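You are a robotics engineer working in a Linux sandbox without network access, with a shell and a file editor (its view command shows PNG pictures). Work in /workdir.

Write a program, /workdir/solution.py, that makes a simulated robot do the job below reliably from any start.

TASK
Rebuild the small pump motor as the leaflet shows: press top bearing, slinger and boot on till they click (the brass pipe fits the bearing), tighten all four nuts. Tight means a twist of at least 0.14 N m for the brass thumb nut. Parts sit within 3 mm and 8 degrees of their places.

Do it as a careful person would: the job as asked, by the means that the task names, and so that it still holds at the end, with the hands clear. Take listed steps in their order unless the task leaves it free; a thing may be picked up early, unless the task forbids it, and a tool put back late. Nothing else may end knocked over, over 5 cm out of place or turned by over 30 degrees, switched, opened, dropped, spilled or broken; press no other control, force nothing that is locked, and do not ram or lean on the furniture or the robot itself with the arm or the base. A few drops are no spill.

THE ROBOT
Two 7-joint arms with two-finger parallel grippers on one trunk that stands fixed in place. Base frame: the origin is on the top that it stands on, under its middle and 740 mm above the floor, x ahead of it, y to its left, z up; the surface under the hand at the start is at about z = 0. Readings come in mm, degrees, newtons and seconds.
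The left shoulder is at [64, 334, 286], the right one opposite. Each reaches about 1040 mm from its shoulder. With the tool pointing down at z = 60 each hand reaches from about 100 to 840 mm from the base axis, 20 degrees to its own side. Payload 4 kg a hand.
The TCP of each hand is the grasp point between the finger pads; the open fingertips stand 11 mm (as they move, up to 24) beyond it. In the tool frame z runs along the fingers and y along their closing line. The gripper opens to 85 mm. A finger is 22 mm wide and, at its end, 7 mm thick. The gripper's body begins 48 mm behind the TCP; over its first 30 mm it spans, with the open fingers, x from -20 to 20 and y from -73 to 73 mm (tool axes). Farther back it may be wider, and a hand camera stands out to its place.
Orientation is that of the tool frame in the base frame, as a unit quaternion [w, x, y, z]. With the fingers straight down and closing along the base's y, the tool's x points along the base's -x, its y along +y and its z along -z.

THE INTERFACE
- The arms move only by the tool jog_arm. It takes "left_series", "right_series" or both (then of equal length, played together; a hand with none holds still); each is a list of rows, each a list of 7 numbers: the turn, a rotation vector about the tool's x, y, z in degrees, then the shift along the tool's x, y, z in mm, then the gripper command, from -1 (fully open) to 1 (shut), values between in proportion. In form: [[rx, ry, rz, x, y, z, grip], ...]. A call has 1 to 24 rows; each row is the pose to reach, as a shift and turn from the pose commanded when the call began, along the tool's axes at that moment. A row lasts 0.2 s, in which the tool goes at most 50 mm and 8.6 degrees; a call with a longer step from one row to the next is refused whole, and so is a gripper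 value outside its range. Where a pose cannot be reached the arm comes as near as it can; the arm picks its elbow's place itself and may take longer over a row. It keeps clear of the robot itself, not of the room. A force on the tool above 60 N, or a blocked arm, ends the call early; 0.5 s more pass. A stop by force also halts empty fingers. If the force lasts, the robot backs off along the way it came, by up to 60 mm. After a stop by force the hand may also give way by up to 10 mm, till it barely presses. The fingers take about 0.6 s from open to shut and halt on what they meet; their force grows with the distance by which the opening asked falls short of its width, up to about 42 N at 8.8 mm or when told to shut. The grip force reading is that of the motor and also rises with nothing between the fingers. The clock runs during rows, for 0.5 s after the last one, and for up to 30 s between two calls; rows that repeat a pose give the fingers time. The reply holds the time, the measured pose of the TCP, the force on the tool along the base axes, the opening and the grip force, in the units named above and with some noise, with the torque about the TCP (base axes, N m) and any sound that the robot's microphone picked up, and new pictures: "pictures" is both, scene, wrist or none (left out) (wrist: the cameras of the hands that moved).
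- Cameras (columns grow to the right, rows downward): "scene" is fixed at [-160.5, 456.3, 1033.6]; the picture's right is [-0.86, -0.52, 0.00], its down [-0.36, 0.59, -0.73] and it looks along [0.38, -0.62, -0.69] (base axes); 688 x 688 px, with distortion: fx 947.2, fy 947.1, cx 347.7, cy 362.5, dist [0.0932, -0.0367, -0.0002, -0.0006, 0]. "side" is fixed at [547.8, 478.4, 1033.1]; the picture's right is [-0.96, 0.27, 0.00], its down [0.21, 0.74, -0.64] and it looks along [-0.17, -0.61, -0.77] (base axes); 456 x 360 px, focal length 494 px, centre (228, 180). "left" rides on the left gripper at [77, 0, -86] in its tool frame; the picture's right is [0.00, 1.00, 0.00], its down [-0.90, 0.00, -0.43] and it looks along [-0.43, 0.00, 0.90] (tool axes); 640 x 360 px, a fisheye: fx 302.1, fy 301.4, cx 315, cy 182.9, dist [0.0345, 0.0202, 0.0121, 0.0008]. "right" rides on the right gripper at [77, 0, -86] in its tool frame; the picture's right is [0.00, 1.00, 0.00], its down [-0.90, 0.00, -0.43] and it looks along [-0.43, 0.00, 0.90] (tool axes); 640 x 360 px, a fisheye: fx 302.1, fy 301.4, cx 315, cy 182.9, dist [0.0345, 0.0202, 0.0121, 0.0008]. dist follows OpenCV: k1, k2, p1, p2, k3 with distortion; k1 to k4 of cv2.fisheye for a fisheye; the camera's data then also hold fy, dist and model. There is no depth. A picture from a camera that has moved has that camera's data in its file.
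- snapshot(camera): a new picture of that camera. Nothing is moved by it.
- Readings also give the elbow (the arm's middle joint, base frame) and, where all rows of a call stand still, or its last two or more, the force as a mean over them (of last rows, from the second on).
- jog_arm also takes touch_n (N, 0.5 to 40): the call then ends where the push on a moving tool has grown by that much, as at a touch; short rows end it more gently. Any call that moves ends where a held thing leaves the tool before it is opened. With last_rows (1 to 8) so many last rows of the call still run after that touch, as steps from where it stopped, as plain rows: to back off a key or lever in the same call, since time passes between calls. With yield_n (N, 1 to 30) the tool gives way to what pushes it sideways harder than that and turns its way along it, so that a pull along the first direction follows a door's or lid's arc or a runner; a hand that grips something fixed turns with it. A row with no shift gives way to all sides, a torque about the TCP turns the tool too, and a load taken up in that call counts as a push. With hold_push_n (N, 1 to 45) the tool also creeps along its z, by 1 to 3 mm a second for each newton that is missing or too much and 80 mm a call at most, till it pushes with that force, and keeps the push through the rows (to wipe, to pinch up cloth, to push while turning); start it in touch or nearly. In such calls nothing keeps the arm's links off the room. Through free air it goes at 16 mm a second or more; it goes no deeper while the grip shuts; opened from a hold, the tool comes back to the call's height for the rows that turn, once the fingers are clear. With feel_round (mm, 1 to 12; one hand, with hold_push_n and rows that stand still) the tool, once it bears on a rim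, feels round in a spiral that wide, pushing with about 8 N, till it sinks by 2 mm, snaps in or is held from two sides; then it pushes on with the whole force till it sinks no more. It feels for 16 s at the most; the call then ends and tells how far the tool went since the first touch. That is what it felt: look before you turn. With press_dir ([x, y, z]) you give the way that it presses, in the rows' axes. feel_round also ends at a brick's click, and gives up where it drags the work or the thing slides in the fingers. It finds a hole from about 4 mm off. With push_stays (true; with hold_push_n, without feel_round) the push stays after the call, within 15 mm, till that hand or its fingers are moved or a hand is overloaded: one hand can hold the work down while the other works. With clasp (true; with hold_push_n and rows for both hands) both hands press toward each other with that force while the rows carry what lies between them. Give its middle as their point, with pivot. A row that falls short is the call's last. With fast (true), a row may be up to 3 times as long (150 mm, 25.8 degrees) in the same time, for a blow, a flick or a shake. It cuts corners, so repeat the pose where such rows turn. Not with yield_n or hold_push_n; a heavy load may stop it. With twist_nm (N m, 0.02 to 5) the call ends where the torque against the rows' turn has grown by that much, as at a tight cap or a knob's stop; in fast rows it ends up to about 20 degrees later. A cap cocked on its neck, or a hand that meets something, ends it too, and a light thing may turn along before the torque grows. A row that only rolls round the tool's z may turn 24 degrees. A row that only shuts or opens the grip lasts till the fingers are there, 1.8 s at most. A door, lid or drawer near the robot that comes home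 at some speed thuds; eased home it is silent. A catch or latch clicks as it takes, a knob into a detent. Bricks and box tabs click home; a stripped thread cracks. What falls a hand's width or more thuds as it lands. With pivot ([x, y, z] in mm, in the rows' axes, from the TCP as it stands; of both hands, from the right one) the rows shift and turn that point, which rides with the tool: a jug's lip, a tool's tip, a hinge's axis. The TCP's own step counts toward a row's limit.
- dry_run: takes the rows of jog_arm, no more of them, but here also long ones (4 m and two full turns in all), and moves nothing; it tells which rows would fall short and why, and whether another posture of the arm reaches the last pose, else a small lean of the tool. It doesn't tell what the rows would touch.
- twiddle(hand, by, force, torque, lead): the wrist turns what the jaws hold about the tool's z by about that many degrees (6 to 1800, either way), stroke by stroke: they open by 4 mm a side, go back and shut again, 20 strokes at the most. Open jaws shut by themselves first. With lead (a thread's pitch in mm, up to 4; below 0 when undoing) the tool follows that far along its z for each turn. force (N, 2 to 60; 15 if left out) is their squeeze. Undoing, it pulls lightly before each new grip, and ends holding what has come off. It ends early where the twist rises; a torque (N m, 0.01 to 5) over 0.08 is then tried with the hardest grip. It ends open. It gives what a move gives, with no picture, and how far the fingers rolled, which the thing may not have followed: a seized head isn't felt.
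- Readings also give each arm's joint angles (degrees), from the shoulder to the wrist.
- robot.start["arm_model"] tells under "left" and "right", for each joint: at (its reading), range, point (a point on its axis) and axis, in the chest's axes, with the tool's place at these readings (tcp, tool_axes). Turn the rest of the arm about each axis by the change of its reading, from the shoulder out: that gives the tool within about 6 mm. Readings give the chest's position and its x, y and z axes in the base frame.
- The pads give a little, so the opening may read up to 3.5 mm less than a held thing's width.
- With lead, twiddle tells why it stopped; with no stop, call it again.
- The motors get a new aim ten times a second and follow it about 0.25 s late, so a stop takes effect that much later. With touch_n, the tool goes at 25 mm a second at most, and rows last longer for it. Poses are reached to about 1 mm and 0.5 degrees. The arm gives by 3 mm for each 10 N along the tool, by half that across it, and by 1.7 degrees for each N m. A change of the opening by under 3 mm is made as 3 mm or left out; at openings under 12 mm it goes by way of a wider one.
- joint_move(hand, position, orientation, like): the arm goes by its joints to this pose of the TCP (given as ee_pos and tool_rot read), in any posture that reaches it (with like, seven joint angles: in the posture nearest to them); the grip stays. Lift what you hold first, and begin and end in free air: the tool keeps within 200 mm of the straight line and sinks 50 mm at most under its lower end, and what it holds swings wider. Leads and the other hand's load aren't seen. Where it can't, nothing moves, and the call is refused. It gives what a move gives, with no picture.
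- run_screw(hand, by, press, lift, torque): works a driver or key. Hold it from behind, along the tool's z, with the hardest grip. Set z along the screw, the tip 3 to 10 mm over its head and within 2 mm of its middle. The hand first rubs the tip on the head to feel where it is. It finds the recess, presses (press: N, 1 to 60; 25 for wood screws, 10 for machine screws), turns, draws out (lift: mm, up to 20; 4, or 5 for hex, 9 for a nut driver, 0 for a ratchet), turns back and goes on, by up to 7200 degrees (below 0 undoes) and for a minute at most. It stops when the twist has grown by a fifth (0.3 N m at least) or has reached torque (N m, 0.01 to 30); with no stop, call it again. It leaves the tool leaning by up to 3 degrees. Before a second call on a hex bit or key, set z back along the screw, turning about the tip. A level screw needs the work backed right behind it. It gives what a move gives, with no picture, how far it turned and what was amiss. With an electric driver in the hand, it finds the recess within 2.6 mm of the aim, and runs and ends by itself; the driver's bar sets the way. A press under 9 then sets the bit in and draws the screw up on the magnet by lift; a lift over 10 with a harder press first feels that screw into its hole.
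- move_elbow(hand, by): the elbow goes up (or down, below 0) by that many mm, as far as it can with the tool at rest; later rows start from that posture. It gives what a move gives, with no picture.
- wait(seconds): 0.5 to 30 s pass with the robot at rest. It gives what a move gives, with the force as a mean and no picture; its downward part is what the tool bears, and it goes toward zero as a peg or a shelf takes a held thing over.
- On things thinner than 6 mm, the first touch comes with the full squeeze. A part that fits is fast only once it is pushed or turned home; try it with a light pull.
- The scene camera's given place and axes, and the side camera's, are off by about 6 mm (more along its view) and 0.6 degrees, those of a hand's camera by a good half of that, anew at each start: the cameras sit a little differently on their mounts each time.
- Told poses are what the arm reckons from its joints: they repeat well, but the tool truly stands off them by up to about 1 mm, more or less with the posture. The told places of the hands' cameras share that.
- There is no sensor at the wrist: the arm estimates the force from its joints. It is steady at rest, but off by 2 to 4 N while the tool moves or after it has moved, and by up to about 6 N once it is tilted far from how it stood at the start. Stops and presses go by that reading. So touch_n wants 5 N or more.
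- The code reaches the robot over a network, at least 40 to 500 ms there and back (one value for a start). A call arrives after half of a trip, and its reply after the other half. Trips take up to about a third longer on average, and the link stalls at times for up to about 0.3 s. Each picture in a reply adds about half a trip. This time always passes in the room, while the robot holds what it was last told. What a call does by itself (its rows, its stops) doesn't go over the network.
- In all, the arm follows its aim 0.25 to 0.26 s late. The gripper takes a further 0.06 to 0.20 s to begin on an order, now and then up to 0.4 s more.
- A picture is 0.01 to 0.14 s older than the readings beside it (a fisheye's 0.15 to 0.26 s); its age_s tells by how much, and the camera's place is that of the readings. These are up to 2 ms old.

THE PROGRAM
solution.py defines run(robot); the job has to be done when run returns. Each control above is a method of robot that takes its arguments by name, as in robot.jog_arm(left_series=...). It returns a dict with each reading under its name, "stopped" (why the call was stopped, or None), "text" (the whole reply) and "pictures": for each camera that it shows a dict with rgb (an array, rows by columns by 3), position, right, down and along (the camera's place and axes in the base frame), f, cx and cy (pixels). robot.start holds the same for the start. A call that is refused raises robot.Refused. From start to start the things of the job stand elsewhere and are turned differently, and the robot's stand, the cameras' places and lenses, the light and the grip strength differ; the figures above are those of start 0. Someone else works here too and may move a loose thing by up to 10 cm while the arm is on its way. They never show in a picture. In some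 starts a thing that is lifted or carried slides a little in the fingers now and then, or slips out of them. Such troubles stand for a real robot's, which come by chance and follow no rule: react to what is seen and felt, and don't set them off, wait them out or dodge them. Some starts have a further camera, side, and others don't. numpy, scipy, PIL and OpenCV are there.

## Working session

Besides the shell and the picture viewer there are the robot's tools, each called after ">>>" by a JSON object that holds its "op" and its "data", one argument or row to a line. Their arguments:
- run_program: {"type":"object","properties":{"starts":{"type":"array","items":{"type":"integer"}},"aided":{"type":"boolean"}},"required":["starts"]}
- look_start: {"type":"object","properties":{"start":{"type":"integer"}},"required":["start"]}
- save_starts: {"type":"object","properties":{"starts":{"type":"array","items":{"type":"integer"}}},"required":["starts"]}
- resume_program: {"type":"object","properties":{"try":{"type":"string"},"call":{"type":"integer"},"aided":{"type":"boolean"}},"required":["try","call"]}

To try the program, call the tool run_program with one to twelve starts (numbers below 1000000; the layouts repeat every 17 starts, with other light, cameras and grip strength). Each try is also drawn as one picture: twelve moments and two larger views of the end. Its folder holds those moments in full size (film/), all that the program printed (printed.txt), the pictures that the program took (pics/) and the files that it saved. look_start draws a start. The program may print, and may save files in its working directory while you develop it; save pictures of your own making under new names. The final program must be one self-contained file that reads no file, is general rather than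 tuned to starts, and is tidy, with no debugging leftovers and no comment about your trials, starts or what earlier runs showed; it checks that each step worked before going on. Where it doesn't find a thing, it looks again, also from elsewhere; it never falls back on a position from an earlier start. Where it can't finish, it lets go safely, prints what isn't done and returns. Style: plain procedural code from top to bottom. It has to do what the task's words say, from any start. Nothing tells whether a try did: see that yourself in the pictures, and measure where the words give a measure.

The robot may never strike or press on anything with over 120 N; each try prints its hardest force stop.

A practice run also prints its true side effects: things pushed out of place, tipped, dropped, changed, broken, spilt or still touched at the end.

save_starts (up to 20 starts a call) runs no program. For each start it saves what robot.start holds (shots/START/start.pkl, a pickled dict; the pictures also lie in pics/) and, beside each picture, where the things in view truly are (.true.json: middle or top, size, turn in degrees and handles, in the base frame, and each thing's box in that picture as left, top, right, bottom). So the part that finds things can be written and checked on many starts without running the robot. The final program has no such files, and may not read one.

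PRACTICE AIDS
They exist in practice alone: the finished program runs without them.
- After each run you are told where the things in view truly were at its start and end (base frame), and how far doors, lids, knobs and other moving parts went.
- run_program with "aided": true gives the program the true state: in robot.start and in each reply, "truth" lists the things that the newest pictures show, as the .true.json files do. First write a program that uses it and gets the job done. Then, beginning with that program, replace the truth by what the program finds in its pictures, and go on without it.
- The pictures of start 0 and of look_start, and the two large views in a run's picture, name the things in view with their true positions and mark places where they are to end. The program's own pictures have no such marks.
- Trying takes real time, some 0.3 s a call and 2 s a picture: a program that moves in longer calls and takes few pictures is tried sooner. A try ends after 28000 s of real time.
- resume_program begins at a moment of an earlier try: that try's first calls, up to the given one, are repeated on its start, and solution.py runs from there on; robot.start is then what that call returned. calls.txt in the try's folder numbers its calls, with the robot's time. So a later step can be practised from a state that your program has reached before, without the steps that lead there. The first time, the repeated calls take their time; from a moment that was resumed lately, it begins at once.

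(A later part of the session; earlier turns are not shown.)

>>> {"op": "run_program", "data": {
  "starts": [2,5,8,12],
  "aided": true
}}

```text
start 2: the program ran to its end; ended at 1755 s after 429 calls; force stops 0; side effects: none; picture: runs/034_start2/film.png
truly, at the start (base frame, mm): wave spring middle [463.0, -234.0, 4.0], turned 42.0 degrees; small ball bearing middle [156.0, -299.0, 5.0], turned -17.0 degrees; small stator middle [119.0, -441.0, 40.0], turned -18.0 degrees; small rotor middle [179.0, -591.0, 69.0], turned 50.0 degrees; cooling fan middle [240.0, -471.0, 14.0], turned -170.0 degrees; brass shaft sleeve middle [96.0, -642.0, 6.0], turned -33.0 degrees; small end bell middle [288.0, -608.0, 16.0], turned 95.0 degrees; stud spacer middle [422.0, -460.0, 5.0], turned 67.0 degrees; stud spacer middle [462.0, -144.0, 5.0], turned -162.0 degrees; stud spacer middle [273.0, -300.0, 5.0], turned -89.0 degrees; stud spacer middle [246.0, -369.0, 5.0], turned 42.0 degrees; small capacitor middle [247.0, -75.0, 32.0], turned -137.0 degrees; small ball bearing middle [178.0, -189.0, 5.0], turned 27.0 degrees; brass thumb nut middle [380.0, -421.0, 7.0], turned -145.0 degrees; brass thumb nut middle [487.0, -362.0, 7.0], turned 85.0 degrees; brass thumb nut middle [502.0, -314.0, 7.0], turned -25.0 degrees
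truly, at the end (base frame, mm): wave spring middle [380.0, -233.0, 18.0], turned 44.0 degrees; small ball bearing middle [380.0, -232.0, 27.0], turned -32.0 degrees; small stator middle [380.0, -232.0, 62.0], turned -96.0 degrees; small rotor middle [393.0, -224.0, 106.0], turned 55.0 degrees; cooling fan middle [240.0, -471.0, 14.0], turned -170.0 degrees; brass shaft sleeve middle [96.0, -642.0, 6.0], turned -33.0 degrees; small end bell middle [288.0, -608.0, 16.0], turned 95.0 degrees; stud spacer middle [422.0, -460.0, 5.0], turned 67.0 degrees; stud spacer middle [459.0, -146.0, 5.0], turned -160.0 degrees; stud spacer middle [273.0, -300.0, 5.0], turned -89.0 degrees; stud spacer middle [246.0, -369.0, 5.0], turned 42.0 degrees; small capacitor middle [247.0, -75.0, 32.0], turned -137.0 degrees; small ball bearing middle [92.0, -195.0, 5.0], turned 21.0 degrees; brass thumb nut middle [380.0, -421.0, 7.0], turned -145.0 degrees; brass thumb nut middle [487.0, -362.0, 7.0], turned 85.0 degrees; brass thumb nut middle [502.0, -314.0, 7.0], turned -25.0 degrees

start 5: the program ran to its end; ended at 2266 s after 564 calls; force stops 0; side effects: none; picture: runs/034_start5/film.png
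truly, at the start (base frame, mm): wave spring middle [240.0, -272.0, 4.0], turned -112.0 degrees; small ball bearing middle [61.0, -458.0, 5.0], turned 0.0 degrees; small stator middle [161.0, -437.0, 40.0], turned -18.0 degrees; small rotor middle [343.0, -355.0, 69.0], turned 59.0 degrees; cooling fan middle [210.0, -647.0, 14.0], turned 64.0 degrees; brass shaft sleeve middle [280.0, -552.0, 6.0], turned 133.0 degrees; small end bell middle [422.0, -652.0, 16.0], turned -92.0 degrees; stud spacer middle [459.0, -266.0, 5.0], turned -103.0 degrees; stud spacer middle [427.0, -386.0, 5.0], turned 113.0 degrees; stud spacer middle [430.0, -434.0, 5.0], turned 55.0 degrees; stud spacer middle [340.0, -154.0, 5.0], turned -175.0 degrees; small capacitor middle [294.0, -237.0, 32.0], turned -168.0 degrees; small ball bearing middle [271.0, -59.0, 5.0], turned 86.0 degrees; brass thumb nut middle [203.0, -121.0, 7.0], turned 171.0 degrees; brass thumb nut middle [503.0, -427.0, 7.0], turned -106.0 degrees; brass thumb nut middle [454.0, -339.0, 7.0], turned -166.0 degrees
truly, at the end (base frame, mm): wave spring middle [380.0, -233.0, 18.0], turned -111.0 degrees; small ball bearing middle [380.0, -232.0, 27.0], turned -133.0 degrees; small stator middle [337.0, -210.0, 59.0], turned -22.0 degrees; small rotor middle [343.0, -355.0, 69.0], turned 59.0 degrees; cooling fan middle [210.0, -647.0, 14.0], turned 64.0 degrees; brass shaft sleeve middle [280.0, -552.0, 6.0], turned 133.0 degrees; small end bell middle [422.0, -652.0, 16.0], turned -92.0 degrees; stud spacer middle [459.0, -266.0, 5.0], turned -103.0 degrees; stud spacer middle [427.0, -386.0, 5.0], turned 113.0 degrees; stud spacer middle [430.0, -434.0, 5.0], turned 55.0 degrees; stud spacer middle [340.0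, -154.0, 5.0], turned -175.0 degrees; small capacitor middle [293.0, -239.0, 32.0], turned -168.0 degrees; small ball bearing middle [306.0, -467.0, 5.0], turned -8.0 degrees; brass thumb nut middle [203.0, -121.0, 7.0], turned 171.0 degrees; brass thumb nut middle [503.0, -427.0, 7.0], turned -106.0 degrees; brass thumb nut middle [454.0, -339.0, 7.0], turned -166.0 degrees

start 8: the program ran to its end; ended at 2255 s after 633 calls; force stops 0; side effects: none; picture: runs/034_start8/film.png
truly, at the start (base frame, mm): wave spring middle [182.0, -315.0, 4.0], turned -2.0 degrees; small ball bearing middle [222.0, -265.0, 5.0], turned 118.0 degrees; small stator middle [-19.0, -471.0, 40.0], turned 72.0 degrees; small rotor middle [354.0, -158.0, 69.0], turned -114.0 degrees; cooling fan middle [228.0, -419.0, 14.0], turned -174.0 degrees; brass shaft sleeve middle [416.0, -525.0, 6.0], turned 168.0 degrees; small end bell middle [219.0, -617.0, 16.0], turned -114.0 degrees; stud spacer middle [256.0, -496.0, 5.0], turned -108.0 degrees; stud spacer middle [434.0, -469.0, 5.0], turned 28.0 degrees; stud spacer middle [170.0, -478.0, 5.0], turned 34.0 degrees; stud spacer middle [425.0, -418.0, 5.0], turned -117.0 degrees; small capacitor middle [308.0, -435.0, 32.0], turned 130.0 degrees; small ball bearing middle [99.0, -597.0, 5.0], turned -138.0 degrees; brass thumb nut middle [375.0, -512.0, 7.0], turned 101.0 degrees; brass thumb nut middle [124.0, -152.0, 7.0], turned -98.0 degrees; brass thumb nut middle [138.0, -382.0, 7.0], turned 61.0 degrees
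truly, at the end (base frame, mm): wave spring middle [330.0, -282.0, 18.0], turned 25.0 degrees; small ball bearing middle [330.0, -282.0, 26.0], turned 3.0 degrees; small stator middle [329.0, -282.0, 62.0], turned -89.0 degrees; small rotor middle [330.0, -282.0, 91.0], turned -114.0 degrees; cooling fan middle [329.0, -282.0, 90.0], turned -114.0 degrees; brass shaft sleeve middle [329.0, -282.0, 110.0], turned -173.0 degrees; small end bell middle [219.0, -617.0, 16.0], turned -114.0 degrees; stud spacer middle [256.0, -496.0, 5.0], turned -108.0 degrees; stud spacer middle [434.0, -469.0, 5.0], turned 28.0 degrees; stud spacer middle [170.0, -478.0, 5.0], turned 34.0 degrees; stud spacer middle [425.0, -418.0, 5.0], turned -117.0 degrees; small capacitor middle [308.0, -435.0, 32.0], turned 130.0 degrees; small ball bearing middle [99.0, -597.0, 5.0], turned -138.0 degrees; brass thumb nut middle [377.0, -445.0, 7.0], turned 130.0 degrees; brass thumb nut middle [124.0, -152.0, 7.0], turned -98.0 degrees; brass thumb nut middle [138.0, -382.0, 7.0], turned 61.0 degrees

start 12: the program ran to its end; ended at 2253 s after 578 calls; force stops 0; side effects: none; picture: runs/034_start12/film.png
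truly, at the start (base frame, mm): wave spring middle [180.0, -467.0, 4.0], turned -93.0 degrees; small ball bearing middle [344.0, -449.0, 5.0], turned 8.0 degrees; small stator middle [348.0, -350.0, 40.0], turned -32.0 degrees; small rotor middle [203.0, -241.0, 69.0], turned -60.0 degrees; cooling fan middle [166.0, -608.0, 14.0], turned 128.0 degrees; brass shaft sleeve middle [148.0, -534.0, 6.0], turned -40.0 degrees; small end bell middle [398.0, -655.0, 16.0], turned -74.0 degrees; stud spacer middle [197.0, -133.0, 5.0], turned 22.0 degrees; stud spacer middle [100.0, -172.0, 5.0], turned -111.0 degrees; stud spacer middle [169.0, -297.0, 5.0], turned -57.0 degrees; stud spacer middle [494.0, -640.0, 5.0], turned 98.0 degrees; small capacitor middle [267.0, -174.0, 32.0], turned -97.0 degrees; small ball bearing middle [117.0, -99.0, 5.0], turned 5.0 degrees; brass thumb nut middle [403.0, -105.0, 7.0], turned 88.0 degrees; brass thumb nut middle [432.0, -404.0, 7.0], turned 88.0 degrees; brass thumb nut middle [475.0, -416.0, 7.0], turned -124.0 degrees
truly, at the end (base frame, mm): wave spring middle [381.0, -232.0, 18.0], turned -20.0 degrees; small ball bearing middle [485.0, -59.0, 58.0], turned 129.0 degrees; small stator middle [379.0, -232.0, 62.0], turned -87.0 degrees; small rotor middle [485.0, -60.0, 69.0], turned -178.0 degrees; cooling fan middle [166.0, -608.0, 14.0], turned 128.0 degrees; brass shaft sleeve middle [148.0, -534.0, 6.0], turned -40.0 degrees; small end bell middle [398.0, -655.0, 16.0], turned -74.0 degrees; stud spacer middle [197.0, -133.0, 5.0], turned 22.0 degrees; stud spacer middle [100.0, -172.0, 5.0], turned -111.0 degrees; stud spacer middle [169.0, -297.0, 5.0], turned -57.0 degrees; stud spacer middle [494.0, -640.0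, 5.0], turned 98.0 degrees; small capacitor middle [267.0, -174.0, 32.0], turned -97.0 degrees; small ball bearing middle [380.0, -232.0, 27.0], turned 148.0 degrees; brass thumb nut middle [403.0, -105.0, 7.0], turned 88.0 degrees; brass thumb nut middle [432.0, -404.0, 7.0], turned 88.0 degrees; brass thumb nut middle [475.0, -416.0, 7.0], turned -124.0 degrees
```

```bash
cd /workdir; for s in 2 5 8 12; do echo "--- $s"; grep "INJECT\|TROUBLE\|GIVEN\|=== step\|study\|rake\|search" runs/034_start$s/log.txt | sed 's/np.float64//g; s/[()]//g' | cut -c1-170; done
```

```text
--- 2
[23 59/97] === step 0 after call 23 clear the room round the jig
[23 59/100] === step 1 after call 23 fit the wave spring
[41 98/148] === step 2 after call 41 fit the bottom bearing
[45 106/160] TROUBLE the bearing is no longer where it was 
[62 141/230] search ['bea', [92.0, -195.0], 30, 0, 0.39, 3.77, 'bea', [56.0, -414.0], 90, 0, 0.04, 0.48, 'bea', [236.0, -60.0], 74, 0, 0.04, 0.43]
[68 177/273] study bearing [  92.  -195.4] 0 2 [[90.1, -195.4], 0, 0, 0, 0.52, 5.42, [91.0, -195.4], 40, 0, 0, 0.19, 1.71, [92.0, -194.4], 90, 40, 0, 0.17, 1.62]
[106 261/407] === step 3 after call 106 fit the stator
[119 290/452] INJECT stator at [  6. 104.] z 217 t 0.79 fitted 2 
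[119 290/452] TROUBLE injected drop of the stator 
[134 320/512] search ['sta', [499.0, -117.0], 90, 0, 0.4, 4.18]
[143 358/574] study stator [ 499.  -117.5] 0.0 3 [[499.5, -118.5], 90, 17, 0, 0.29, 3.8, [499.5, -118.5], 90, 197, 0, 0.27, 3.62, [496.4, -110.8], 125, 109, 0, 0.09, 0.94
[143 358/575] TROUBLE the hand has no room to take the stator 
[159 411/658] search ['sta', [499.0, -117.0], 90, 0, 0.39, 4.13]
[168 450/721] study stator [ 499. -117.] 0.0 3 [[499.5, -118.0], 90, 17, 0, 0.27, 3.53, [499.5, -118.0], 90, 197, 0, 0.25, 3.39, [504.1, -110.8], 112, 210, 0, 0.08, 0.85]
[168 450/852] search ['sta', [391.0, -239.0], 90, 28, 0.14, 1.6, 'sta', [387.0, -239.0], 90, 20, 0.13, 1.57, 'sta', [388.0, -233.0], 90, 21, 0.13, 1.53, 'sta', [393.0, -2
[177 497/949] study stator [ 390.9 -239.4] 27.88 3 [[374.0, -224.7], 90, 198, 28, 0.06, 0.88, [389.3, -228.3], 90, 325, 21, 0.07, 0.88, [387.9, -229.8], 90, 55, 32, 0.06,
[185 542/1036] study stator [ 387.6 -233.1] 21.38 3 [[388.6, -226.4], 90, 325, 23, 0.06, 0.8, [387.6, -225.9], 90, 144, 21, 0.06, 0.78, [385.1, -221.8], 90, 122, 23, 0.06
[199 610/1181] search ['sta', [-49.0, 212.0], 147, 0, 0.1, 0.63]
[202 652/1227] study stator [-48.6 212.3] 0.0 1 [[-67.0, 213.4], 56, 62, 0, 0.18, 1.1, [-67.5, 213.9], 123, 244, 0, 0.16, 1.04, [-78.2, 253.2], 90, 91, 0, 0.1, 0.88]
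[202 652/1357] search ['sta', [384.0, -241.0], 90, 23, 0.09, 1.21, 'sta', [387.0, -253.0], 120, 13, 0.1, 1.13]
[208 709/1443] study stator [ 384.  -240.5] 23.25 3 [[387.1, -230.9], 90, 271, 23, 0.08, 1.04, [387.6, -229.2], 90, 94, 22, 0.08, 1.04, [386.0, -226.2], 90, 344, 20, 0.07
[217 784/1560] study stator [ 387.2 -253.1] 12.88 3 [[376.5, -232.6], 150, 262, 14, 0.06, 0.65, [371.4, -207.1], 30, 84, 9, 0.06, 0.64, [377.0, -232.1], 0, 0, 10, 0.04, 0
[241 875/1706] study stator [468.1 -47.1] 0 3 [[469.6, -47.6], 90, 116, 0, 0.23, 3.15, [470.1, -48.1], 90, 296, 0, 0.23, 3.14, [470.1, -46.1], 112, 290, 0, 0.07, 0.81]
[264 960/1856] study stator [468.1 -47.1] 0 3 [[466.1, -47.6], 90, 114, 0, 0.25, 3.56, [466.1, -47.6], 90, 294, 0, 0.25, 3.44, [465.5, -52.8], 68, 290, 0, 0.07, 0.77]
[285 1035/1980] study stator [ 483.1 -437.1] 0 3 [[482.1, -437.1], 90, 92, 0, 0.24, 3.27, [482.6, -437.1], 90, 272, 0, 0.23, 3.06, [484.6, -441.2], 119, 264, 0, 0.05, 0.5
[310 1122/2119] study stator [468.1 -47.1] 0 3 [[466.6, -47.6], 0, 0, 0, 0.23, 3.32, [466.6, -47.1], 180, 0, 0, 0.16, 2.28, [468.6, -47.1], 90, 107, 0, 0.06, 0.9]
[330 1197/2220] === step 4 after call 330 fit the rotor
[339 1219/2255] INJECT rotor at [-5. -9.] z 263 t 0.97 fitted 3 
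[339 1219/2255] TROUBLE injected drop of the rotor 
[354 1250/2314] search []
[354 1250/2539] search ['rot', [396.0, -227.0], 28, 58, 0.29, 2.89, 'rot', [376.0, -231.0], 0, 34, 0.2, 2.52, 'rot', [406.0, -222.0], 27, 76, 0.16, 1.59, 'rot', [412.0, -
[360 1294/2656] study rotor [ 396.1 -226.6] 57.85 3 [[390.6, -221.1], 30, 46, 44, 0.22, 2.57, [388.1, -209.7], 120, 105, 58, 0.07, 0.85, [419.9, -251.9], 90, 248, 60, 0.0
[360 1294/2663] TROUBLE the hand has no room to take the rotor 
[375 1356/2737] search []
[375 1356/2945] search ['rot', [397.0, -229.0], 27, 58, 0.32, 3.16, 'rot', [376.0, -231.0], 0, 35, 0.21, 2.58, 'rot', [407.0, -223.0], 26, 76, 0.16, 1.63, 'rot', [410.0, 
[381 1401/3045] study rotor [ 397.1 -229.1] 58.47 3 [[391.1, -221.2], 29, 45, 44, 0.24, 2.77, [371.3, -219.7], 28, 135, 44, 0.12, 1.39, [389.1, -209.7], 120, 105, 56, 0.0
[387 1443/3147] study rotor [ 375.6 -230.6] 34.75 3 [[389.9, -221.7], 30, 50, 42, 0.19, 2.13, [300.7, -229.1], 90, 140, 42, 0.03, 0.39, [376.1, -165.7], 90, 40, 35, 0.03,
[393 1490/3269] study rotor [ 406.5 -222.6] 75.85 3 [[396.1, -206.2], 90, 56, 73, 0.06, 0.88, [396.6, -242.9], 57, 285, 75, 0.06, 0.75, [388.7, -198.8], 63, 146, 73, 0.06
[407 1554/3406] search ['rot', [-45.0, -320.0], 60, 0, 0.04, 0.49]
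[413 1612/3507] study rotor [ -45.  -319.7] 0 2 [[-72.8, -320.7], 58, 270, 0, 0.05, 0.57, [21.9, -328.1], 0, 0, 0, 0.04, 0.39, [-113.5, -291.9], 90, -1, 0, 0.02, 0.3]
[413 1612/3772] search ['rot', [386.0, -219.0], 30, 30, 0.15, 1.8, 'rot', [395.0, -236.0], 30, 57, 0.12, 1.5, 'rot', [389.0, -223.0], 30, 38, 0.21, 2.38, 'rot', [403.0, -
[420 1666/3885] study rotor [ 386.4 -218.7] 30.12 3 [[389.4, -220.7], 30, 50, 37, 0.12, 1.31, [327.5, -231.1], 90, 90, 28, 0.02, 0.32, [330.5, -231.6], 90, 78, 28, 0.02, 
[426 1708/4002] study rotor [ 395.1 -235.6] 57.22 3 [[392.1, -223.7], 25, 25, 46, 0.24, 2.86, [333.1, -221.8], 90, 58, 57, 0.04, 0.51, [392.1, -209.9], 120, 100, 55, 0.04
[428 1748/4048] TROUBLE the hand has no room to take the rotor 
[428 1748/4048] GIVEN UP rotor
--- 5
[23 62/100] === step 0 after call 23 clear the room round the jig
[23 62/102] === step 1 after call 23 fit the wave spring
[50 131/187] INJECT spring at [-0. -0.] z 74 t 1 fitted 0 
[50 131/187] TROUBLE injected drop of the spring 
[66 168/241] search []
[66 168/247] search ['spr', [382.0, -231.0], 0, 18, 0.28, 2.36, 'spr', [384.0, -233.0], 0, 21, 0.22, 1.98, 'spr', [386.0, -224.0], 37, 17, 0.15, 1.18, 'spr', [387.0, -259
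[77 216/306] study spring [ 382.3 -231.4] 18.5 3 [[386.6, -231.2], 0, 0, 22, 0.24, 2.29]
[85 240/337] TROUBLE the fingers missed the spring 
[101 284/405] search []
[101 284/411] search ['spr', [355.0, -238.0], 23, 22, 0.23, 1.84, 'spr', [376.0, -204.0], 43, 24, 0.18, 1.43, 'spr', [381.0, -231.0], 0, 17, 0.29, 2.47, 'spr', [390.0, -2
[111 316/448] study spring [ 354.6 -238.3] 22.0 3 [[356.0, -230.3], 34, 186, 24, 0.19, 1.57]
[123 339/477] study spring [ 376.4 -203.7] 24.5 3 [[382.4, -215.7], 30, 248, 24, 0.15, 1.25, [376.4, -207.3], 34, 96, 24, 0.14, 1.21]
[135 377/529] study spring [ 381.3 -231.4] 16.62 3 [[380.3, -232.0], 0, 0, 14, 0.3, 2.33]
[150 414/593] search ['spr', [290.0, -214.0], 0, 0, 0.08, 0.76]
[158 458/643] study spring [ 290.3 -214. ] 0 2 [[292.2, -214.0], 0, 0, 0, 0.05, 0.39]
[158 458/651] search ['spr', [390.0, -258.0], 0, 21, 0.17, 1.72, 'spr', [374.0, -261.0], 0, 21, 0.16, 1.54]
[167 497/698] study spring [ 390.3 -258.4] 21.38 3 [[376.9, -248.7], 28, 288, 28, 0.17, 1.45, [383.0, -260.3], 23, 60, 21, 0.15, 1.19]
[179 540/752] study spring [ 374.1 -260.9] 21.38 3 [[377.5, -251.9], 30, 261, 26, 0.23, 2.01, [381.6, -249.9], 30, 114, 23, 0.15, 1.26]
[187 561/781] TROUBLE the fingers missed the spring 
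[203 600/848] search []
[203 600/856] search ['spr', [356.0, -238.0], 26, 24, 0.21, 1.75, 'spr', [381.0, -231.0], 0, 15, 0.31, 2.55, 'spr', [373.0, -258.0], 0, 21, 0.16, 1.51, 'spr', [373.0, -25
[213 633/901] study spring [ 355.6 -237.8] 23.88 3 [[364.5, -233.9], 37, 168, 28, 0.22, 1.88, [355.0, -238.3], 0, 0, 22, 0.13, 1.26, [364.4, -228.5], 30, -8, 24, 0.13, 1.
[225 667/947] study spring [ 380.8 -231.4] 14.75 3 [[380.3, -231.4], 0, 0, 15, 0.34, 2.74]
[237 708/1003] study spring [ 373.1 -258.4] 21.38 3 [[378.0, -253.6], 37, 266, 25, 0.25, 2.13, [380.0, -255.7], 0, 0, 21, 0.15, 1.4]
[251 750/1077] search ['spr', [290.0, -214.0], 0, 0, 0.08, 0.82]
[259 795/1123] study spring [ 290.3 -214.3] 0 2 [[293.1, -214.3], 0, 0, 0, 0.05, 0.39]
[259 795/1131] search ['spr', [390.0, -258.0], 0, 21, 0.17, 1.65]
[268 834/1177] study spring [ 390.3 -258.4] 21.38 3 [[377.9, -248.8], 30, 286, 28, 0.18, 1.52, [386.0, -260.8], 32, 69, 24, 0.14, 1.19]
[272 849/1196] === step 2 after call 272 fit the bottom bearing
[329 968/1370] === step 3 after call 329 fit the stator
[343 998/1414] INJECT stator at [-45.   6.] z 227 t 0.56 fitted 2 
[343 998/1414] TROUBLE injected drop of the stator 
[358 1029/1487] search ['sta', [340.0, -207.0], 22, 0, 0.19, 2.09, 'sta', [427.0, -659.0], 90, 0, 0.05, 0.54]
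[367 1088/1581] study stator [ 339.7 -206.8] 0.0 3 [[337.2, -213.0], 24, 139, 0, 0.09, 1.02, [350.9, -211.9], 149, 350, 0, 0.08, 0.9, [341.2, -214.5], 154, 320, 0, 0.07, 
[373 1125/1629] study stator [ 426.7 -658.8] 0 2 [[436.9, -667.5], 96, 244, 0, 0.03, 0.3, [422.6, -687.4], 90, 136, 0, 0.03, 0.29, [438.4, -648.6], 90, 98, 0, 0.03, 0.29]
[373 1125/1776] search []
[373 1125/1805] search ['cap', [291.0, -226.0], 38, 0, 0.08, 0.7]
[382 1197/1899] study capacitor [ 290.8 -225.7] 0.0 3 [[293.2, -238.6], 0, 0, 0, 0.07, 0.84, [305.6, -248.5], 90, 134, 0, 0.04, 0.46, [292.2, -237.6], 180, 0, 0, 0.05, 0.
[382 1197/1954] search ['cap', [382.0, -145.0], 90, 28, 0.22, 2.06, 'cap', [300.0, -235.0], 25, 4, 0.1, 0.92, 'cap', [316.0, -236.0], 90, 20, 0.05, 0.48, 'cap', [385.0, -
[390 1268/2050] study capacitor [ 381.7 -145. ] 28.25 3 [[386.3, -148.4], 90, 128, 30, 0.04, 0.51, [368.9, -151.1], 90, 82, 28, 0.04, 0.43, [356.1, -139.6], 90, 325, 28, 
[399 1330/2135] study capacitor [ 299.7 -234.8] 3.62 3 [[292.1, -238.2], 0, 0, 2, 0.09, 1.04, [305.4, -245.2], 90, 142, 4, 0.05, 0.54, [302.6, -244.7], 60, 144, 7, 0.05, 
[410 1364/2195] study capacitor [ 315.8 -235.7] 19.5 3 [[313.9, -222.7], 90, 158, 14, 0.03, 0.32, [312.1, -256.8], 90, 316, 24, 0.03, 0.32, [326.2, -264.1], 90, 10, 21, 0
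[424 1412/2367] search []
[424 1412/2595] search []
[424 1412/2657] search ['cap', [290.0, -240.0], 0, 0, 0.12, 1.33, 'cap', [-67.0, 127.0], 137, 0, 0.08, 0.59]
[430 1475/2733] study capacitor [ 290.  -240.1] 0 2 [[293.2, -238.2], 0, 0, 0, 0.16, 1.53, [293.2, -237.7], 180, 0, 0, 0.08, 0.65, [309.3, -246.3], 90, 148, 0, 0.06, 0.58
[433 1496/2757] study capacitor [-67.3 127. ] 0.0 1 [[-55.9, 116.5], 37, 299, 0, 0.07, 0.43, [-61.6, 95.1], 90, 89, 0, 0.05, 0.39, [-55.4, 108.6], 25, 38, 0, 0.06, 0.38]
[433 1496/2876] search ['cap', [383.0, -258.0], 90, 26, 0.04, 0.47]
[443 1560/2980] study capacitor [ 383.2 -258.2] 26.38 3 [[381.3, -248.7], 90, 24, 26, 0.03, 0.35, [383.7, -267.2], 90, 335, 24, 0.03, 0.31, [366.1, -288.4], 60, 212, 26, 
[446 1594/3013] TROUBLE the hand has no room to take the stator 
[462 1631/3113] search ['sta', [337.0, -208.0], 22, 0, 0.16, 2.03]
[471 1690/3205] study stator [ 337.2 -207.9] 0.0 3 [[338.3, -214.1], 25, 136, 0, 0.08, 0.96, [335.8, -214.6], 153, 318, 0, 0.08, 0.94, [347.0, -207.9], 152, 345, 0, 0.07,
[471 1690/3460] search []
[471 1690/3526] search ['cap', [293.0, -228.0], 36, 0, 0.08, 0.73, 'cap', [291.0, -225.0], 40, 0, 0.06, 0.61]
[480 1766/3633] study capacitor [ 293.3 -227.7] 0.0 3 [[293.0, -238.2], 0, 0, 0, 0.06, 0.72, [309.0, -244.4], 90, 151, 0, 0.05, 0.51, [306.7, -246.7], 90, 142, 0, 0.05, 0
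[480 1766/3740] search ['cap', [383.0, -145.0], 90, 30, 0.2, 1.87, 'cap', [301.0, -267.0], 90, 8, 0.06, 0.7, 'cap', [317.0, -238.0], 90, 26, 0.05, 0.5, 'cap', [403.0, -22
[489 1820/3822] study capacitor [ 383.2 -145.1] 29.5 3 [[375.6, -153.8], 155, 2, 29, 0.06, 0.59, [384.1, -164.6], 90, 91, 31, 0.05, 0.58, [393.1, -125.8], 64, 56, 28, 0.0
[500 1868/3895] study capacitor [ 300.6 -267.1] 8.0 3 [[305.5, -266.1], 90, 347, 12, 0.03, 0.41, [314.3, -281.9], 38, 246, 8, 0.04, 0.4, [320.1, -246.7], 61, 160, 10, 0.0
[512 1934/4003] study capacitor [ 317.3 -238.2] 26.38 3 [[311.6, -236.3], 90, 199, 28, 0.05, 0.57, [314.9, -247.1], 70, 162, 26, 0.05, 0.46, [328.6, -241.1], 90, 161, 25,
[526 1987/4186] search ['sta', [-45.0, 160.0], 117, 0, 0.06, 0.5]
[529 2029/4240] study stator [-45.2 160. ] 0.0 1 [[-65.6, 188.6], 119, 248, 0, 0.17, 0.92, [-65.6, 188.6], 61, 68, 0, 0.17, 0.92, [-64.6, 210.5], 56, 181, 0, 0.12, 0.79]
[529 2029/4381] search []
[529 2029/4419] search ['cap', [291.0, -239.0], 0, 0, 0.12, 1.3, 'cap', [-65.0, 157.0], 138, 0, 0.07, 0.6]
[534 2083/4491] study capacitor [ 291.3 -238.7] 0 2 [[293.2, -238.7], 0, 0, 0, 0.16, 1.55, [293.2, -238.2], 180, 0, 0, 0.08, 0.65, [291.7, -236.8], 58, 152, 0, 0.07, 0.58
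[537 2102/4516] study capacitor [-65.3 157. ] 0.0 1 [[-88.9, 167.9], 90, 107, 0, 0.07, 0.56, [-71.0, 162.4], 120, 3, 0, 0.07, 0.5, [-60.6, 174.4], 90, 271, 0, 0.05, 0.35]
[537 2102/4587] search ['cap', [315.0, -263.0], 60, 16, 0.08, 0.74, 'cap', [383.0, -242.0], 90, 27, 0.04, 0.43]
[548 2161/4682] study capacitor [ 314.8 -263.2] 15.75 3 [[322.3, -239.6], 66, 178, 13, 0.09, 0.84, [309.1, -255.6], 90, 134, 16, 0.03, 0.33, [304.2, -264.1], 160, 349, 9,
[559 2222/4775] study capacitor [ 383.4 -241.8] 27.0 3 [[388.2, -263.5], 90, 196, 27, 0.03, 0.37, [415.3, -239.5], 23, 317, 27, 0.04, 0.35, [413.3, -250.3], 25, 26, 30, 0
[562 2260/4816] TROUBLE the hand has no room to take the stator 
[562 2260/4816] GIVEN UP stator
--- 8
[34 95/145] === step 0 after call 34 clear the room round the jig
[34 95/147] === step 1 after call 34 fit the wave spring
[68 160/229] === step 2 after call 68 fit the bottom bearing
[113 257/395] === step 3 after call 113 fit the stator
[151 344/532] === step 4 after call 151 fit the rotor
[166 376/585] === step 5 after call 166 fit the fan
[198 431/685] === step 6 after call 198 fit the sleeve
[209 454/718] INJECT sleeve at [  71. -198.] z 175 t 0.18 fitted 5 
[209 454/718] TROUBLE injected drop of the sleeve 
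[220 478/788] search ['bea', [315.0, -503.0], 16, 0, 0.12, 1.35, 'bea', [324.0, -198.0], 53, 0, 0.06, 0.5]
[230 522/854] study bearing [ 314.8 -503.5] 0.0 3 [[313.3, -506.9], 10, 24, 0, 0.08, 0.81, [315.8, -503.4], 53, 218, 0, 0.05, 0.46, [317.7, -505.4], 60, 40, 0, 0.05, 0.46
[240 551/901] study bearing [ 323.7 -198.5] 0.0 3 [[324.7, -217.1], 55, 87, 0, 0.04, 0.4, [323.7, -222.6], 21, 345, 0, 0.03, 0.34, [314.8, -197.5], 60, 296, 0, 0.03, 0.32
[240 551/919] search ['bea', [377.0, -291.0], 69, 102, 0.07, 0.57]
[248 589/975] study bearing [ 376.8 -291.2] 102.0 3 [[368.5, -302.4], 90, 315, 102, 0.03, 0.34, [368.5, -302.4], 90, 135, 102, 0.03, 0.34, [364.1, -278.9], 67, 348, 103, 
[248 589/983] search ['sle', [398.0, -469.0], 0, 0, 0.34, 2.83, 'sle', [310.0, -502.0], 23, 0, 0.2, 1.42, 'sle', [224.0, -153.0], 55, 0, 0.11, 0.78, 'sle', [326.0, -195.0
[258 626/1030] study sleeve [ 397.8 -469.1] 0 3 [[397.2, -469.8], 0, 0, 0, 0.43, 3.49, [398.4, -469.8], 90, 321, 0, 0.26, 2.13, [398.4, -469.8], 90, 141, 0, 0.26, 2.13]
[273 666/1114] search ['bea', [314.0, -198.0], 67, 0, 0.07, 0.66]
[283 727/1178] study bearing [ 313.9 -198. ] 0.0 3 [[315.9, -206.8], 58, 15, 0, 0.04, 0.39, [320.3, -200.9], 56, 210, 0, 0.03, 0.34, [324.7, -203.4], 32, 189, 0, 0.03, 0.
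[283 727/1203] search ['bea', [271.0, -318.0], 90, 5, 0.07, 0.78, 'bea', [328.0, -201.0], 0, 32, 0.06, 0.71]
[292 813/1301] study bearing [ 270.9 -318.3] 4.88 3 [[265.4, -300.6], 71, 0, 7, 0.07, 0.74, [268.4, -316.3], 90, 156, 4, 0.03, 0.32, [262.5, -308.0], 90, 186, 6, 0.03, 0.
[297 832/1330] study bearing [ 327.8 -201.4] 32.0 2 [[321.9, -220.6], 90, 88, 32, 0.06, 0.57, [320.5, -202.9], 53, 184, 32, 0.05, 0.47, [328.3, -202.9], 0, 0, 30, 0.05, 0
[314 873/1391] === step 7 after call 314 fit the top bearing
[346 928/1471] study bearing [ 372.8 -442.4] 0 3 [[373.8, -442.9], 12, 62, 0, 0.08, 0.88, [375.3, -442.9], 55, 33, 0, 0.06, 0.57, [372.8, -445.9], 90, 81, 0, 0.04, 0.52]
[352 946/1492] TROUBLE the fingers missed the bearing 
[364 972/1562] search ['bea', [375.0, -441.0], 26, 0, 0.13, 1.45, 'bea', [319.0, -207.0], 74, 0, 0.06, 0.51]
[374 1010/1606] study bearing [ 375.  -440.9] 0.0 3 [[375.9, -443.9], 10, 180, 0, 0.08, 0.78, [372.5, -440.9], 90, 118, 0, 0.05, 0.55, [372.5, -440.9], 90, 298, 0, 0.05, 
[382 1052/1660] study bearing [ 318.8 -206.9] 0.0 3 [[333.5, -217.2], 90, 272, 0, 0.04, 0.48, [333.5, -217.2], 90, 92, 0, 0.04, 0.48, [329.1, -216.7], 67, 118, 0, 0.04, 0
[382 1052/1688] search ['bea', [376.0, -290.0], 67, 100, 0.07, 0.55, 'bea', [293.0, -236.0], 90, 8, 0.06, 0.43]
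[392 1091/1744] study bearing [ 376.3 -289.6] 100.12 3 [[361.6, -295.1], 60, 339, 98, 0.03, 0.31, [369.0, -277.4], 90, 174, 100, 0.03, 0.31, [371.9, -282.7], 90, 159, 105
[400 1128/1800] study bearing [ 293.1 -236.3] 8.0 3 [[295.1, -231.9], 90, 154, 10, 0.02, 0.28, [295.1, -231.9], 90, 334, 10, 0.02, 0.28, [278.9, -253.6], 90, 14, 10, 0.02
[414 1163/1880] search ['bea', [226.0, -163.0], 34, 0, 0.08, 0.94, 'bea', [316.0, -199.0], 58, 0, 0.06, 0.58]
[423 1228/1958] study bearing [ 226.1 -162.9] 0.0 3 [[230.1, -176.6], 90, 261, 0, 0.06, 0.7, [230.1, -176.6], 90, 81, 0, 0.06, 0.7, [223.2, -160.5], 90, 146, 0, 0.06, 0.6
[430 1249/1992] study bearing [ 315.9 -199. ] 0.0 3 [[314.0, -207.3], 60, 318, 0, 0.04, 0.35, [323.8, -214.2], 90, 104, 0, 0.03, 0.29, [323.8, -214.2], 90, 284, 0, 0.03, 
[430 1249/2019] search ['bea', [271.0, -318.0], 90, 6, 0.06, 0.76, 'bea', [328.0, -203.0], 0, 32, 0.06, 0.67]
[439 1322/2107] study bearing [ 270.9 -318.3] 6.12 3 [[268.4, -316.3], 90, 180, 4, 0.04, 0.43, [268.4, -316.3], 90, 0, 4, 0.04, 0.43, [265.0, -317.8], 60, 332, 6, 0.02, 0
[446 1352/2157] study bearing [ 328.3 -202.9] 32.0 3 [[328.3, -203.4], 0, 0, 30, 0.05, 0.56, [328.3, -221.1], 90, 92, 32, 0.03, 0.38, [328.3, -221.1], 90, 272, 32, 0.03, 
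[458 1387/2203] TROUBLE the fingers missed the bearing 
[470 1411/2261] search ['bea', [375.0, -442.0], 26, 0, 0.13, 1.44, 'bea', [324.0, -198.0], 60, 0, 0.05, 0.46]
[480 1450/2319] study bearing [ 375.4 -441.5] 0.0 3 [[375.5, -444.5], 10, 60, 0, 0.08, 0.78, [373.0, -441.1], 90, 118, 0, 0.05, 0.55, [373.0, -441.1], 90, 298, 0, 0.05, 0
[488 1493/2379] study bearing [ 324.2 -198.5] 0 3 [[329.1, -217.7], 71, 116, 0, 0.04, 0.42, [315.4, -203.9], 56, 330, 0, 0.04, 0.35, [328.6, -213.7], 90, 282, 0, 0.03, 0.
[488 1493/2434] search ['bea', [273.0, -320.0], 90, 8, 0.05, 0.54, 'bea', [376.0, -290.0], 67, 100, 0.06, 0.53, 'bea', [338.0, -214.0], 90, 34, 0.04, 0.41]
[498 1558/2527] study bearing [ 273.4 -320.2] 8.0 3 [[265.6, -316.3], 67, -2, 4, 0.06, 0.59, [263.6, -315.8], 90, 177, 5, 0.03, 0.32, [270.6, -311.0], 90, 60, 13, 0.02, 0
[505 1606/2589] study bearing [ 376.3 -290.2] 100.12 3 [[361.6, -278.9], 60, 12, 103, 0.04, 0.44, [369.9, -279.0], 90, 168, 100, 0.02, 0.25, [369.9, -279.0], 90, -12, 100
[509 1648/2654] study bearing [ 338.2 -214.2] 33.88 2 [[346.4, -211.8], 90, 278, 33, 0.05, 0.5, [346.4, -211.8], 90, 98, 33, 0.05, 0.5, [328.3, -202.5], 0, 0, 30, 0.05, 0
[523 1683/2732] search ['bea', [227.0, -166.0], 34, 0, 0.08, 0.93, 'bea', [317.0, -199.0], 60, 0, 0.06, 0.55]
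[531 1751/2810] study bearing [ 226.6 -166.4] 0.0 3 [[229.6, -176.2], 90, 261, 0, 0.06, 0.73, [229.6, -176.2], 90, 81, 0, 0.06, 0.73, [223.7, -160.1], 90, 144, 0, 0.06, 0
[537 1772/2849] study bearing [ 316.9 -199. ] 0 3 [[313.0, -207.8], 60, 320, 0, 0.04, 0.36, [324.3, -214.7], 90, 105, 0, 0.03, 0.32, [324.3, -214.7], 90, 285, 0, 0.03, 0.
[537 1772/2907] search ['bea', [328.0, -203.0], 0, 32, 0.06, 0.68]
[543 1824/2976] study bearing [ 328.3 -202.9] 32.0 3 [[327.8, -202.4], 0, 0, 30, 0.05, 0.57, [328.8, -221.1], 90, 92, 32, 0.03, 0.39, [328.8, -221.1], 90, 272, 32, 0.03, 
[555 1862/3020] TROUBLE the fingers missed the bearing 
[567 1889/3079] search ['bea', [378.0, -443.0], 26, 0, 0.13, 1.44, 'bea', [330.0, -195.0], 90, 0, 0.04, 0.42]
[577 1929/3132] study bearing [ 377.7 -442.5] 0.0 3 [[377.8, -445.4], 10, 60, 0, 0.08, 0.8, [376.3, -442.0], 90, 123, 0, 0.05, 0.57, [376.3, -442.0], 90, 303, 0, 0.05, 0.
[586 1979/3190] study bearing [ 329.5 -195.1] 0.0 3 [[331.5, -216.3], 90, 255, 0, 0.03, 0.33, [343.8, -202.9], 90, 141, 0, 0.02, 0.29, [343.8, -202.9], 90, 321, 0, 0.02, 
[586 1979/3240] search ['bea', [272.0, -320.0], 90, 8, 0.05, 0.52, 'bea', [371.0, -308.0], 90, 99, 0.05, 0.46]
[595 2065/3311] study bearing [ 272.4 -320.3] 8.0 3 [[265.6, -307.4], 73, 0, 7, 0.07, 0.71, [262.6, -314.4], 90, 180, 7, 0.03, 0.33, [270.5, -316.9], 90, 198, 6, 0.03, 0.
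[602 2090/3354] study bearing [ 371.4 -307.9] 98.88 3 [[380.7, -322.1], 60, 28, 103, 0.03, 0.3, [357.2, -303.0], 60, 321, 100, 0.03, 0.28, [368.5, -304.0], 90, 192, 99, 0
[616 2129/3448] search ['bea', [226.0, -165.0], 34, 0, 0.08, 0.91, 'bea', [314.0, -198.0], 67, 0, 0.07, 0.65]
[624 2201/3522] study bearing [ 226.1 -164.9] 0.0 3 [[230.1, -176.7], 90, 261, 0, 0.06, 0.72, [230.1, -176.7], 90, 81, 0, 0.06, 0.72, [223.7, -160.1], 90, 144, 0, 0.06, 0
[630 2222/3561] study bearing [ 314.  -197.6] 0.0 3 [[313.5, -207.9], 58, 318, 0, 0.04, 0.37, [315.5, -207.9], 90, 171, 0, 0.02, 0.29, [315.5, -207.9], 90, 351, 0, 0.02, 
[630 2222/3630] search ['bea', [328.0, -202.0], 0, 32, 0.05, 0.66, 'bea', [328.0, -220.0], 90, 22, 0.05, 0.47]
--- 12
[23 59/92] === step 0 after call 23 clear the room round the jig
[23 59/92] === step 1 after call 23 fit the wave spring
[54 124/177] === step 2 after call 54 fit the bottom bearing
[79 184/258] INJECT bearing at [120. 126.] z 212 t 1 fitted 1 over rotor
[79 184/258] TROUBLE injected drop of the bearing 
[94 215/327] search ['bea', [485.0, -50.0], 67, 0, 0.07, 0.65, 'bea', [414.0, -719.0], 69, 0, 0.07, 0.56, 'bea', [373.0, -287.0], 74, 0, 0.05, 0.48, 'bea', [318.0, -382.0
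[103 254/377] study bearing [485.  -50.3] 0.0 3 [[485.6, -71.5], 90, 82, 0, 0.01, 0.1, [485.6, -71.5], 90, 262, 0, 0.01, 0.1, [481.5, -72.0], 90, 284, 0, 0.01, 0.06]
[106 264/390] study bearing [ 414.2 -718.5] 0.0 1 [[419.1, -713.6], 51, 270, 0, 0.09, 0.56, [398.5, -720.5], 90, 90, 0, 0.02, 0.16, [398.5, -720.5], 90, 270, 0, 0.02, 0.1
[117 296/433] study bearing [ 373.2 -287.4] 0.0 3 [[374.1, -283.0], 56, 272, 0, 0.05, 0.46, [372.6, -271.2], 90, 76, 0, 0.03, 0.36, [389.3, -283.0], 71, 92, 0, 0.02, 0.21
[124 310/468] search ['bea', [332.0, -213.0], 90, 19, 0.07, 0.81, 'bea', [381.0, -154.0], 0, 32, 0.06, 0.67, 'bea', [375.0, -231.0], 64, 24, 0.07, 0.63, 'bea', [381.0, -1
[134 349/517] study bearing [ 331.9 -213. ] 18.88 3 [[340.8, -228.3], 64, 186, 22, 0.06, 0.65, [342.7, -217.0], 90, 342, 23, 0.04, 0.48, [343.1, -212.5], 74, 333, 20, 0.0
[146 386/567] study bearing [ 381.3 -153.6] 32.0 3 [[379.8, -150.2], 0, 0, 32, 0.04, 0.53, [374.8, -168.8], 90, 268, 32, 0.04, 0.49, [374.8, -168.8], 90, 88, 32, 0.04, 0.
[158 425/622] study bearing [ 374.9 -231.1] 23.88 3 [[380.2, -231.1], 0, 0, 18, 0.06, 0.69, [375.9, -219.4], 56, 112, 24, 0.07, 0.66, [371.9, -245.8], 53, 255, 26, 0.05, 
[173 460/827] search ['rot', [499.0, -107.0], 0, 0, 0.17, 2.36, 'rot', [499.0, -107.0], 0, 0, 0.17, 2.31, 'rot', [499.0, -107.0], 0, 0, 0.17, 2.3, 'rot', [405.0, -648.0],
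[179 509/923] study rotor [ 498.8 -106.9] 0 3 [[500.3, -106.4], 0, 0, 0, 0.3, 4.13, [492.4, -105.4], 54, 189, 0, 0.02, 0.25, [497.8, -116.9], 52, 265, 0, 0.01, 0.18]
[179 509/939] search ['bea', [329.0, -291.0], 90, 0, 0.05, 0.58, 'bea', [517.0, -83.0], 90, 0, 0.04, 0.48]
[188 561/1003] study bearing [ 328.8 -291.3] 0.0 3 [[333.2, -287.9], 90, 87, 0, 0.03, 0.4, [333.2, -287.9], 90, 267, 0, 0.03, 0.39, [343.0, -285.9], 90, 184, 0, 0.02, 0.2
[199 590/1046] study bearing [517.1 -83.5] 0.0 3 [[505.3, -101.2], 32, 222, 0, 0.01, 0.11, [502.9, -97.8], 53, 158, 0, 0.01, 0.1, [512.2, -101.6], 90, 202, 0, 0.01, 0.08]
[206 605/1095] search ['bea', [331.0, -250.0], 90, 21, 0.08, 0.94]
[218 661/1158] study bearing [ 331.5 -249.8] 20.75 3 [[340.7, -233.0], 71, 180, 19, 0.06, 0.62, [329.5, -235.6], 90, 21, 21, 0.04, 0.5, [331.5, -238.0], 48, 14, 21, 0.03,
[285 791/1352] === step 3 after call 285 fit the stator
[303 838/1416] === step 4 after call 303 fit the rotor
[311 854/1438] INJECT rotor at [35. 36.] z 292 t 0.71 fitted 3 
[311 854/1438] TROUBLE injected drop of the rotor 
[326 885/1501] search ['rot', [408.0, -644.0], 57, 0, 0.08, 0.82]
[330 922/1567] study rotor [ 408.2 -644.2] 0.0 2 [[394.3, -644.2], 59, 111, 0, 0.05, 0.52, [381.5, -608.5], 0, 0, 0, 0.04, 0.48, [396.3, -643.2], 34, 282, 0, 0.03, 0.38]
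[330 922/1726] search ['rot', [346.0, -248.0], 65, 72, 0.26, 2.69, 'rot', [387.0, -226.0], 60, 72, 0.16, 1.87, 'rot', [382.0, -229.0], 90, 81, 0.1, 1.51, 'rot', [375.0, -
[336 969/1819] study rotor [ 345.7 -248.2] 72.0 3 [[374.4, -215.0], 29, 84, 63, 0.15, 1.78, [311.5, -249.7], 118, 128, 73, 0.06, 0.8, [375.4, -222.0], 90, 82, 70, 0.05, 0
[342 1016/1913] study rotor [ 386.6 -225.7] 72.0 3 [[366.3, -218.7], 22, 131, 63, 0.16, 1.9, [362.3, -222.7], 58, 167, 70, 0.13, 1.7, [375.2, -210.8], 52, 80, 72, 0.11, 1
[348 1058/2000] study rotor [ 381.7 -229.2] 80.62 3 [[363.3, -204.4], 57, 121, 81, 0.14, 1.73, [361.8, -219.3], 29, 169, 71, 0.11, 1.34, [346.9, -235.2], 38, 189, 71, 0.1
[348 1058/2003] search ['bea', [409.0, -719.0], 67, 0, 0.07, 0.57]
[354 1114/2065] study bearing [ 409.  -718.5] 0.0 2 [[401.6, -721.9], 90, 82, 0, 0.04, 0.4, [401.6, -721.9], 90, 262, 0, 0.04, 0.4, [404.6, -714.1], 69, 273, 0, 0.05, 0.3
[354 1114/2088] search ['bea', [361.0, -237.0], 60, 85, 0.06, 0.62, 'bea', [352.0, -246.0], 90, 96, 0.05, 0.58, 'bea', [381.0, -153.0], 0, 32, 0.05, 0.52, 'bea', [380.0, 
[361 1159/2146] study bearing [ 361.5 -236.9] 85.0 3 [[357.5, -240.8], 90, 216, 88, 0.07, 0.82, [357.5, -240.8], 90, 36, 88, 0.07, 0.82, [357.1, -244.2], 44, 228, 86, 0.0
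[367 1177/2178] study bearing [ 352.4 -246. ] 96.38 3 [[354.4, -249.5], 90, 216, 96, 0.06, 0.71, [354.4, -249.5], 90, 36, 96, 0.06, 0.71, [355.8, -246.6], 53, 207, 93, 0.
[374 1200/2214] study bearing [ 380.8 -152.6] 32.0 3 [[379.9, -151.1], 0, 0, 30, 0.05, 0.63, [373.9, -155.1], 51, 234, 32, 0.04, 0.45, [375.4, -153.1], 41, 264, 29, 0.03,
[388 1246/2365] search ['rot', [-50.0, -320.0], 63, 0, 0.05, 0.61]
[394 1304/2479] study rotor [ -49.8 -320.2] 0.0 2 [[-68.7, -321.2], 59, 271, 0, 0.05, 0.52, [-70.2, -244.7], 34, 89, 0, 0.04, 0.4, [7.2, -348.9], 0, 0, 0, 0.04, 0.4]
[394 1304/2734] search ['rot', [347.0, -248.0], 90, 91, 0.2, 2.95, 'rot', [375.0, -244.0], 30, 62, 0.17, 2.05]
[401 1362/2893] study rotor [ 347.1 -248.3] 90.62 3 [[361.5, -251.8], 61, 215, 97, 0.1, 1.28, [387.8, -250.8], 63, 308, 91, 0.1, 1.22, [380.8, -252.3], 32, 284, 81, 0.07,
[407 1406/3002] study rotor [ 374.7 -243.6] 62.22 3 [[371.8, -218.3], 24, 98, 62, 0.19, 2.41, [371.3, -236.1], 58, 309, 62, 0.09, 1.13, [374.2, -235.2], 62, 320, 62, 0.09
[407 1406/3024] search ['bea', [373.0, -149.0], 39, 0, 0.08, 0.86]
[418 1457/3083] study bearing [ 373.  -149.2] 0.0 3 [[379.3, -164.4], 90, 114, 0, 0.04, 0.43, [379.3, -164.4], 90, 294, 0, 0.04, 0.43, [364.6, -155.1], 60, 316, 0, 0.03, 
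[418 1457/3135] search ['bea', [349.0, -260.0], 90, 128, 0.04, 0.42]
[430 1508/3189] study bearing [ 349.3 -260.4] 128.18 3 [[328.1, -261.9], 90, 280, 127, 0.04, 0.48, [328.1, -261.9], 90, 100, 127, 0.04, 0.48, [338.0, -254.1], 53, 30, 129
[430 1508/3206] TROUBLE the hand has no room to take the rotor 
[446 1556/3292] search ['rot', [405.0, -648.0], 0, 0, 0.07, 0.79]
[450 1601/3373] study rotor [ 405.3 -647.7] 0 2 [[381.5, -609.6], 0, 0, 0, 0.04, 0.48, [397.3, -643.7], 60, 99, 0, 0.04, 0.45, [399.8, -659.1], 60, 202, 0, 0.04, 0.41]
[450 1601/3674] search ['rot', [346.0, -248.0], 65, 72, 0.25, 2.52, 'rot', [385.0, -222.0], 56, 70, 0.17, 1.93, 'rot', [380.0, -226.0], 90, 81, 0.1, 1.48, 'rot', [376.0, 
[456 1648/3783] study rotor [ 345.7 -247.7] 72.0 3 [[374.4, -215.0], 29, 85, 63, 0.16, 1.85, [375.9, -227.4], 90, 29, 73, 0.05, 0.77, [308.0, -252.7], 117, 129, 72, 0.06,
[462 1696/3892] study rotor [ 385.1 -222.2] 69.5 3 [[369.3, -219.2], 24, 139, 60, 0.15, 1.84, [362.8, -222.7], 59, 166, 70, 0.13, 1.62, [363.3, -227.2], 63, 184, 70, 0.12
[468 1738/4003] study rotor [ 380.2 -226.2] 81.25 3 [[350.4, -245.1], 54, 215, 79, 0.14, 1.82, [374.7, -213.8], 30, 85, 65, 0.14, 1.75, [377.7, -219.3], 90, 62, 80, 0.06,
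[482 1807/4160] search ['rot', [-51.0, -318.0], 60, 0, 0.03, 0.43]
[488 1865/4257] study rotor [ -50.8 -318.2] 0.0 2 [[-69.2, -319.7], 58, 270, 0, 0.05, 0.53, [6.2, -350.9], 0, 0, 0, 0.04, 0.39, [-69.2, -274.6], 120, 90, 0, 0.04, 0.38]
[488 1865/4437] search ['rot', [348.0, -249.0], 90, 85, 0.18, 2.67, 'rot', [349.0, -244.0], 60, 85, 0.13, 1.67]
[495 1923/4548] study rotor [ 348.1 -248.8] 85.0 3 [[345.6, -241.8], 63, 208, 83, 0.15, 1.97, [398.7, -242.8], 60, 320, 85, 0.08, 1.02, [381.8, -243.8], 27, 308, 75, 0.07
[524 2016/4727] study rotor [ 499.8 -106.1] 0 3 [[507.2, -107.1], 90, 155, 0, 0.13, 1.99, [504.7, -115.0], 0, 0, 0, 0.02, 0.25, [541.4, -124.5], 90, 334, 0, 0.02, 0.24]
[552 2105/4897] study rotor [484.8 -61.1] 0 3 [[479.8, -69.5], 0, 0, 0, 0.05, 0.7, [529.4, 3.9], 56, 163, 0, 0.01, 0.1, [488.2, -42.8], 57, 68, 0, 0.01, 0.1]
[552 2105/4897] TROUBLE the rotor did not stay where it was put 
[568 2168/5029] search ['rot', [487.0, -63.0], 22, 0, 0.09, 0.93, 'rot', [406.0, -648.0], 0, 0, 0.07, 0.79]
[575 2214/5115] study rotor [486.7 -63.3] 0.0 3 [[483.7, -59.3], 0, 0, 0, 0.07, 0.92, [548.7, -17.1], 54, 252, 0, 0.01, 0.17, [543.2, -16.2], 52, 260, 0, 0.01, 0.12]
```

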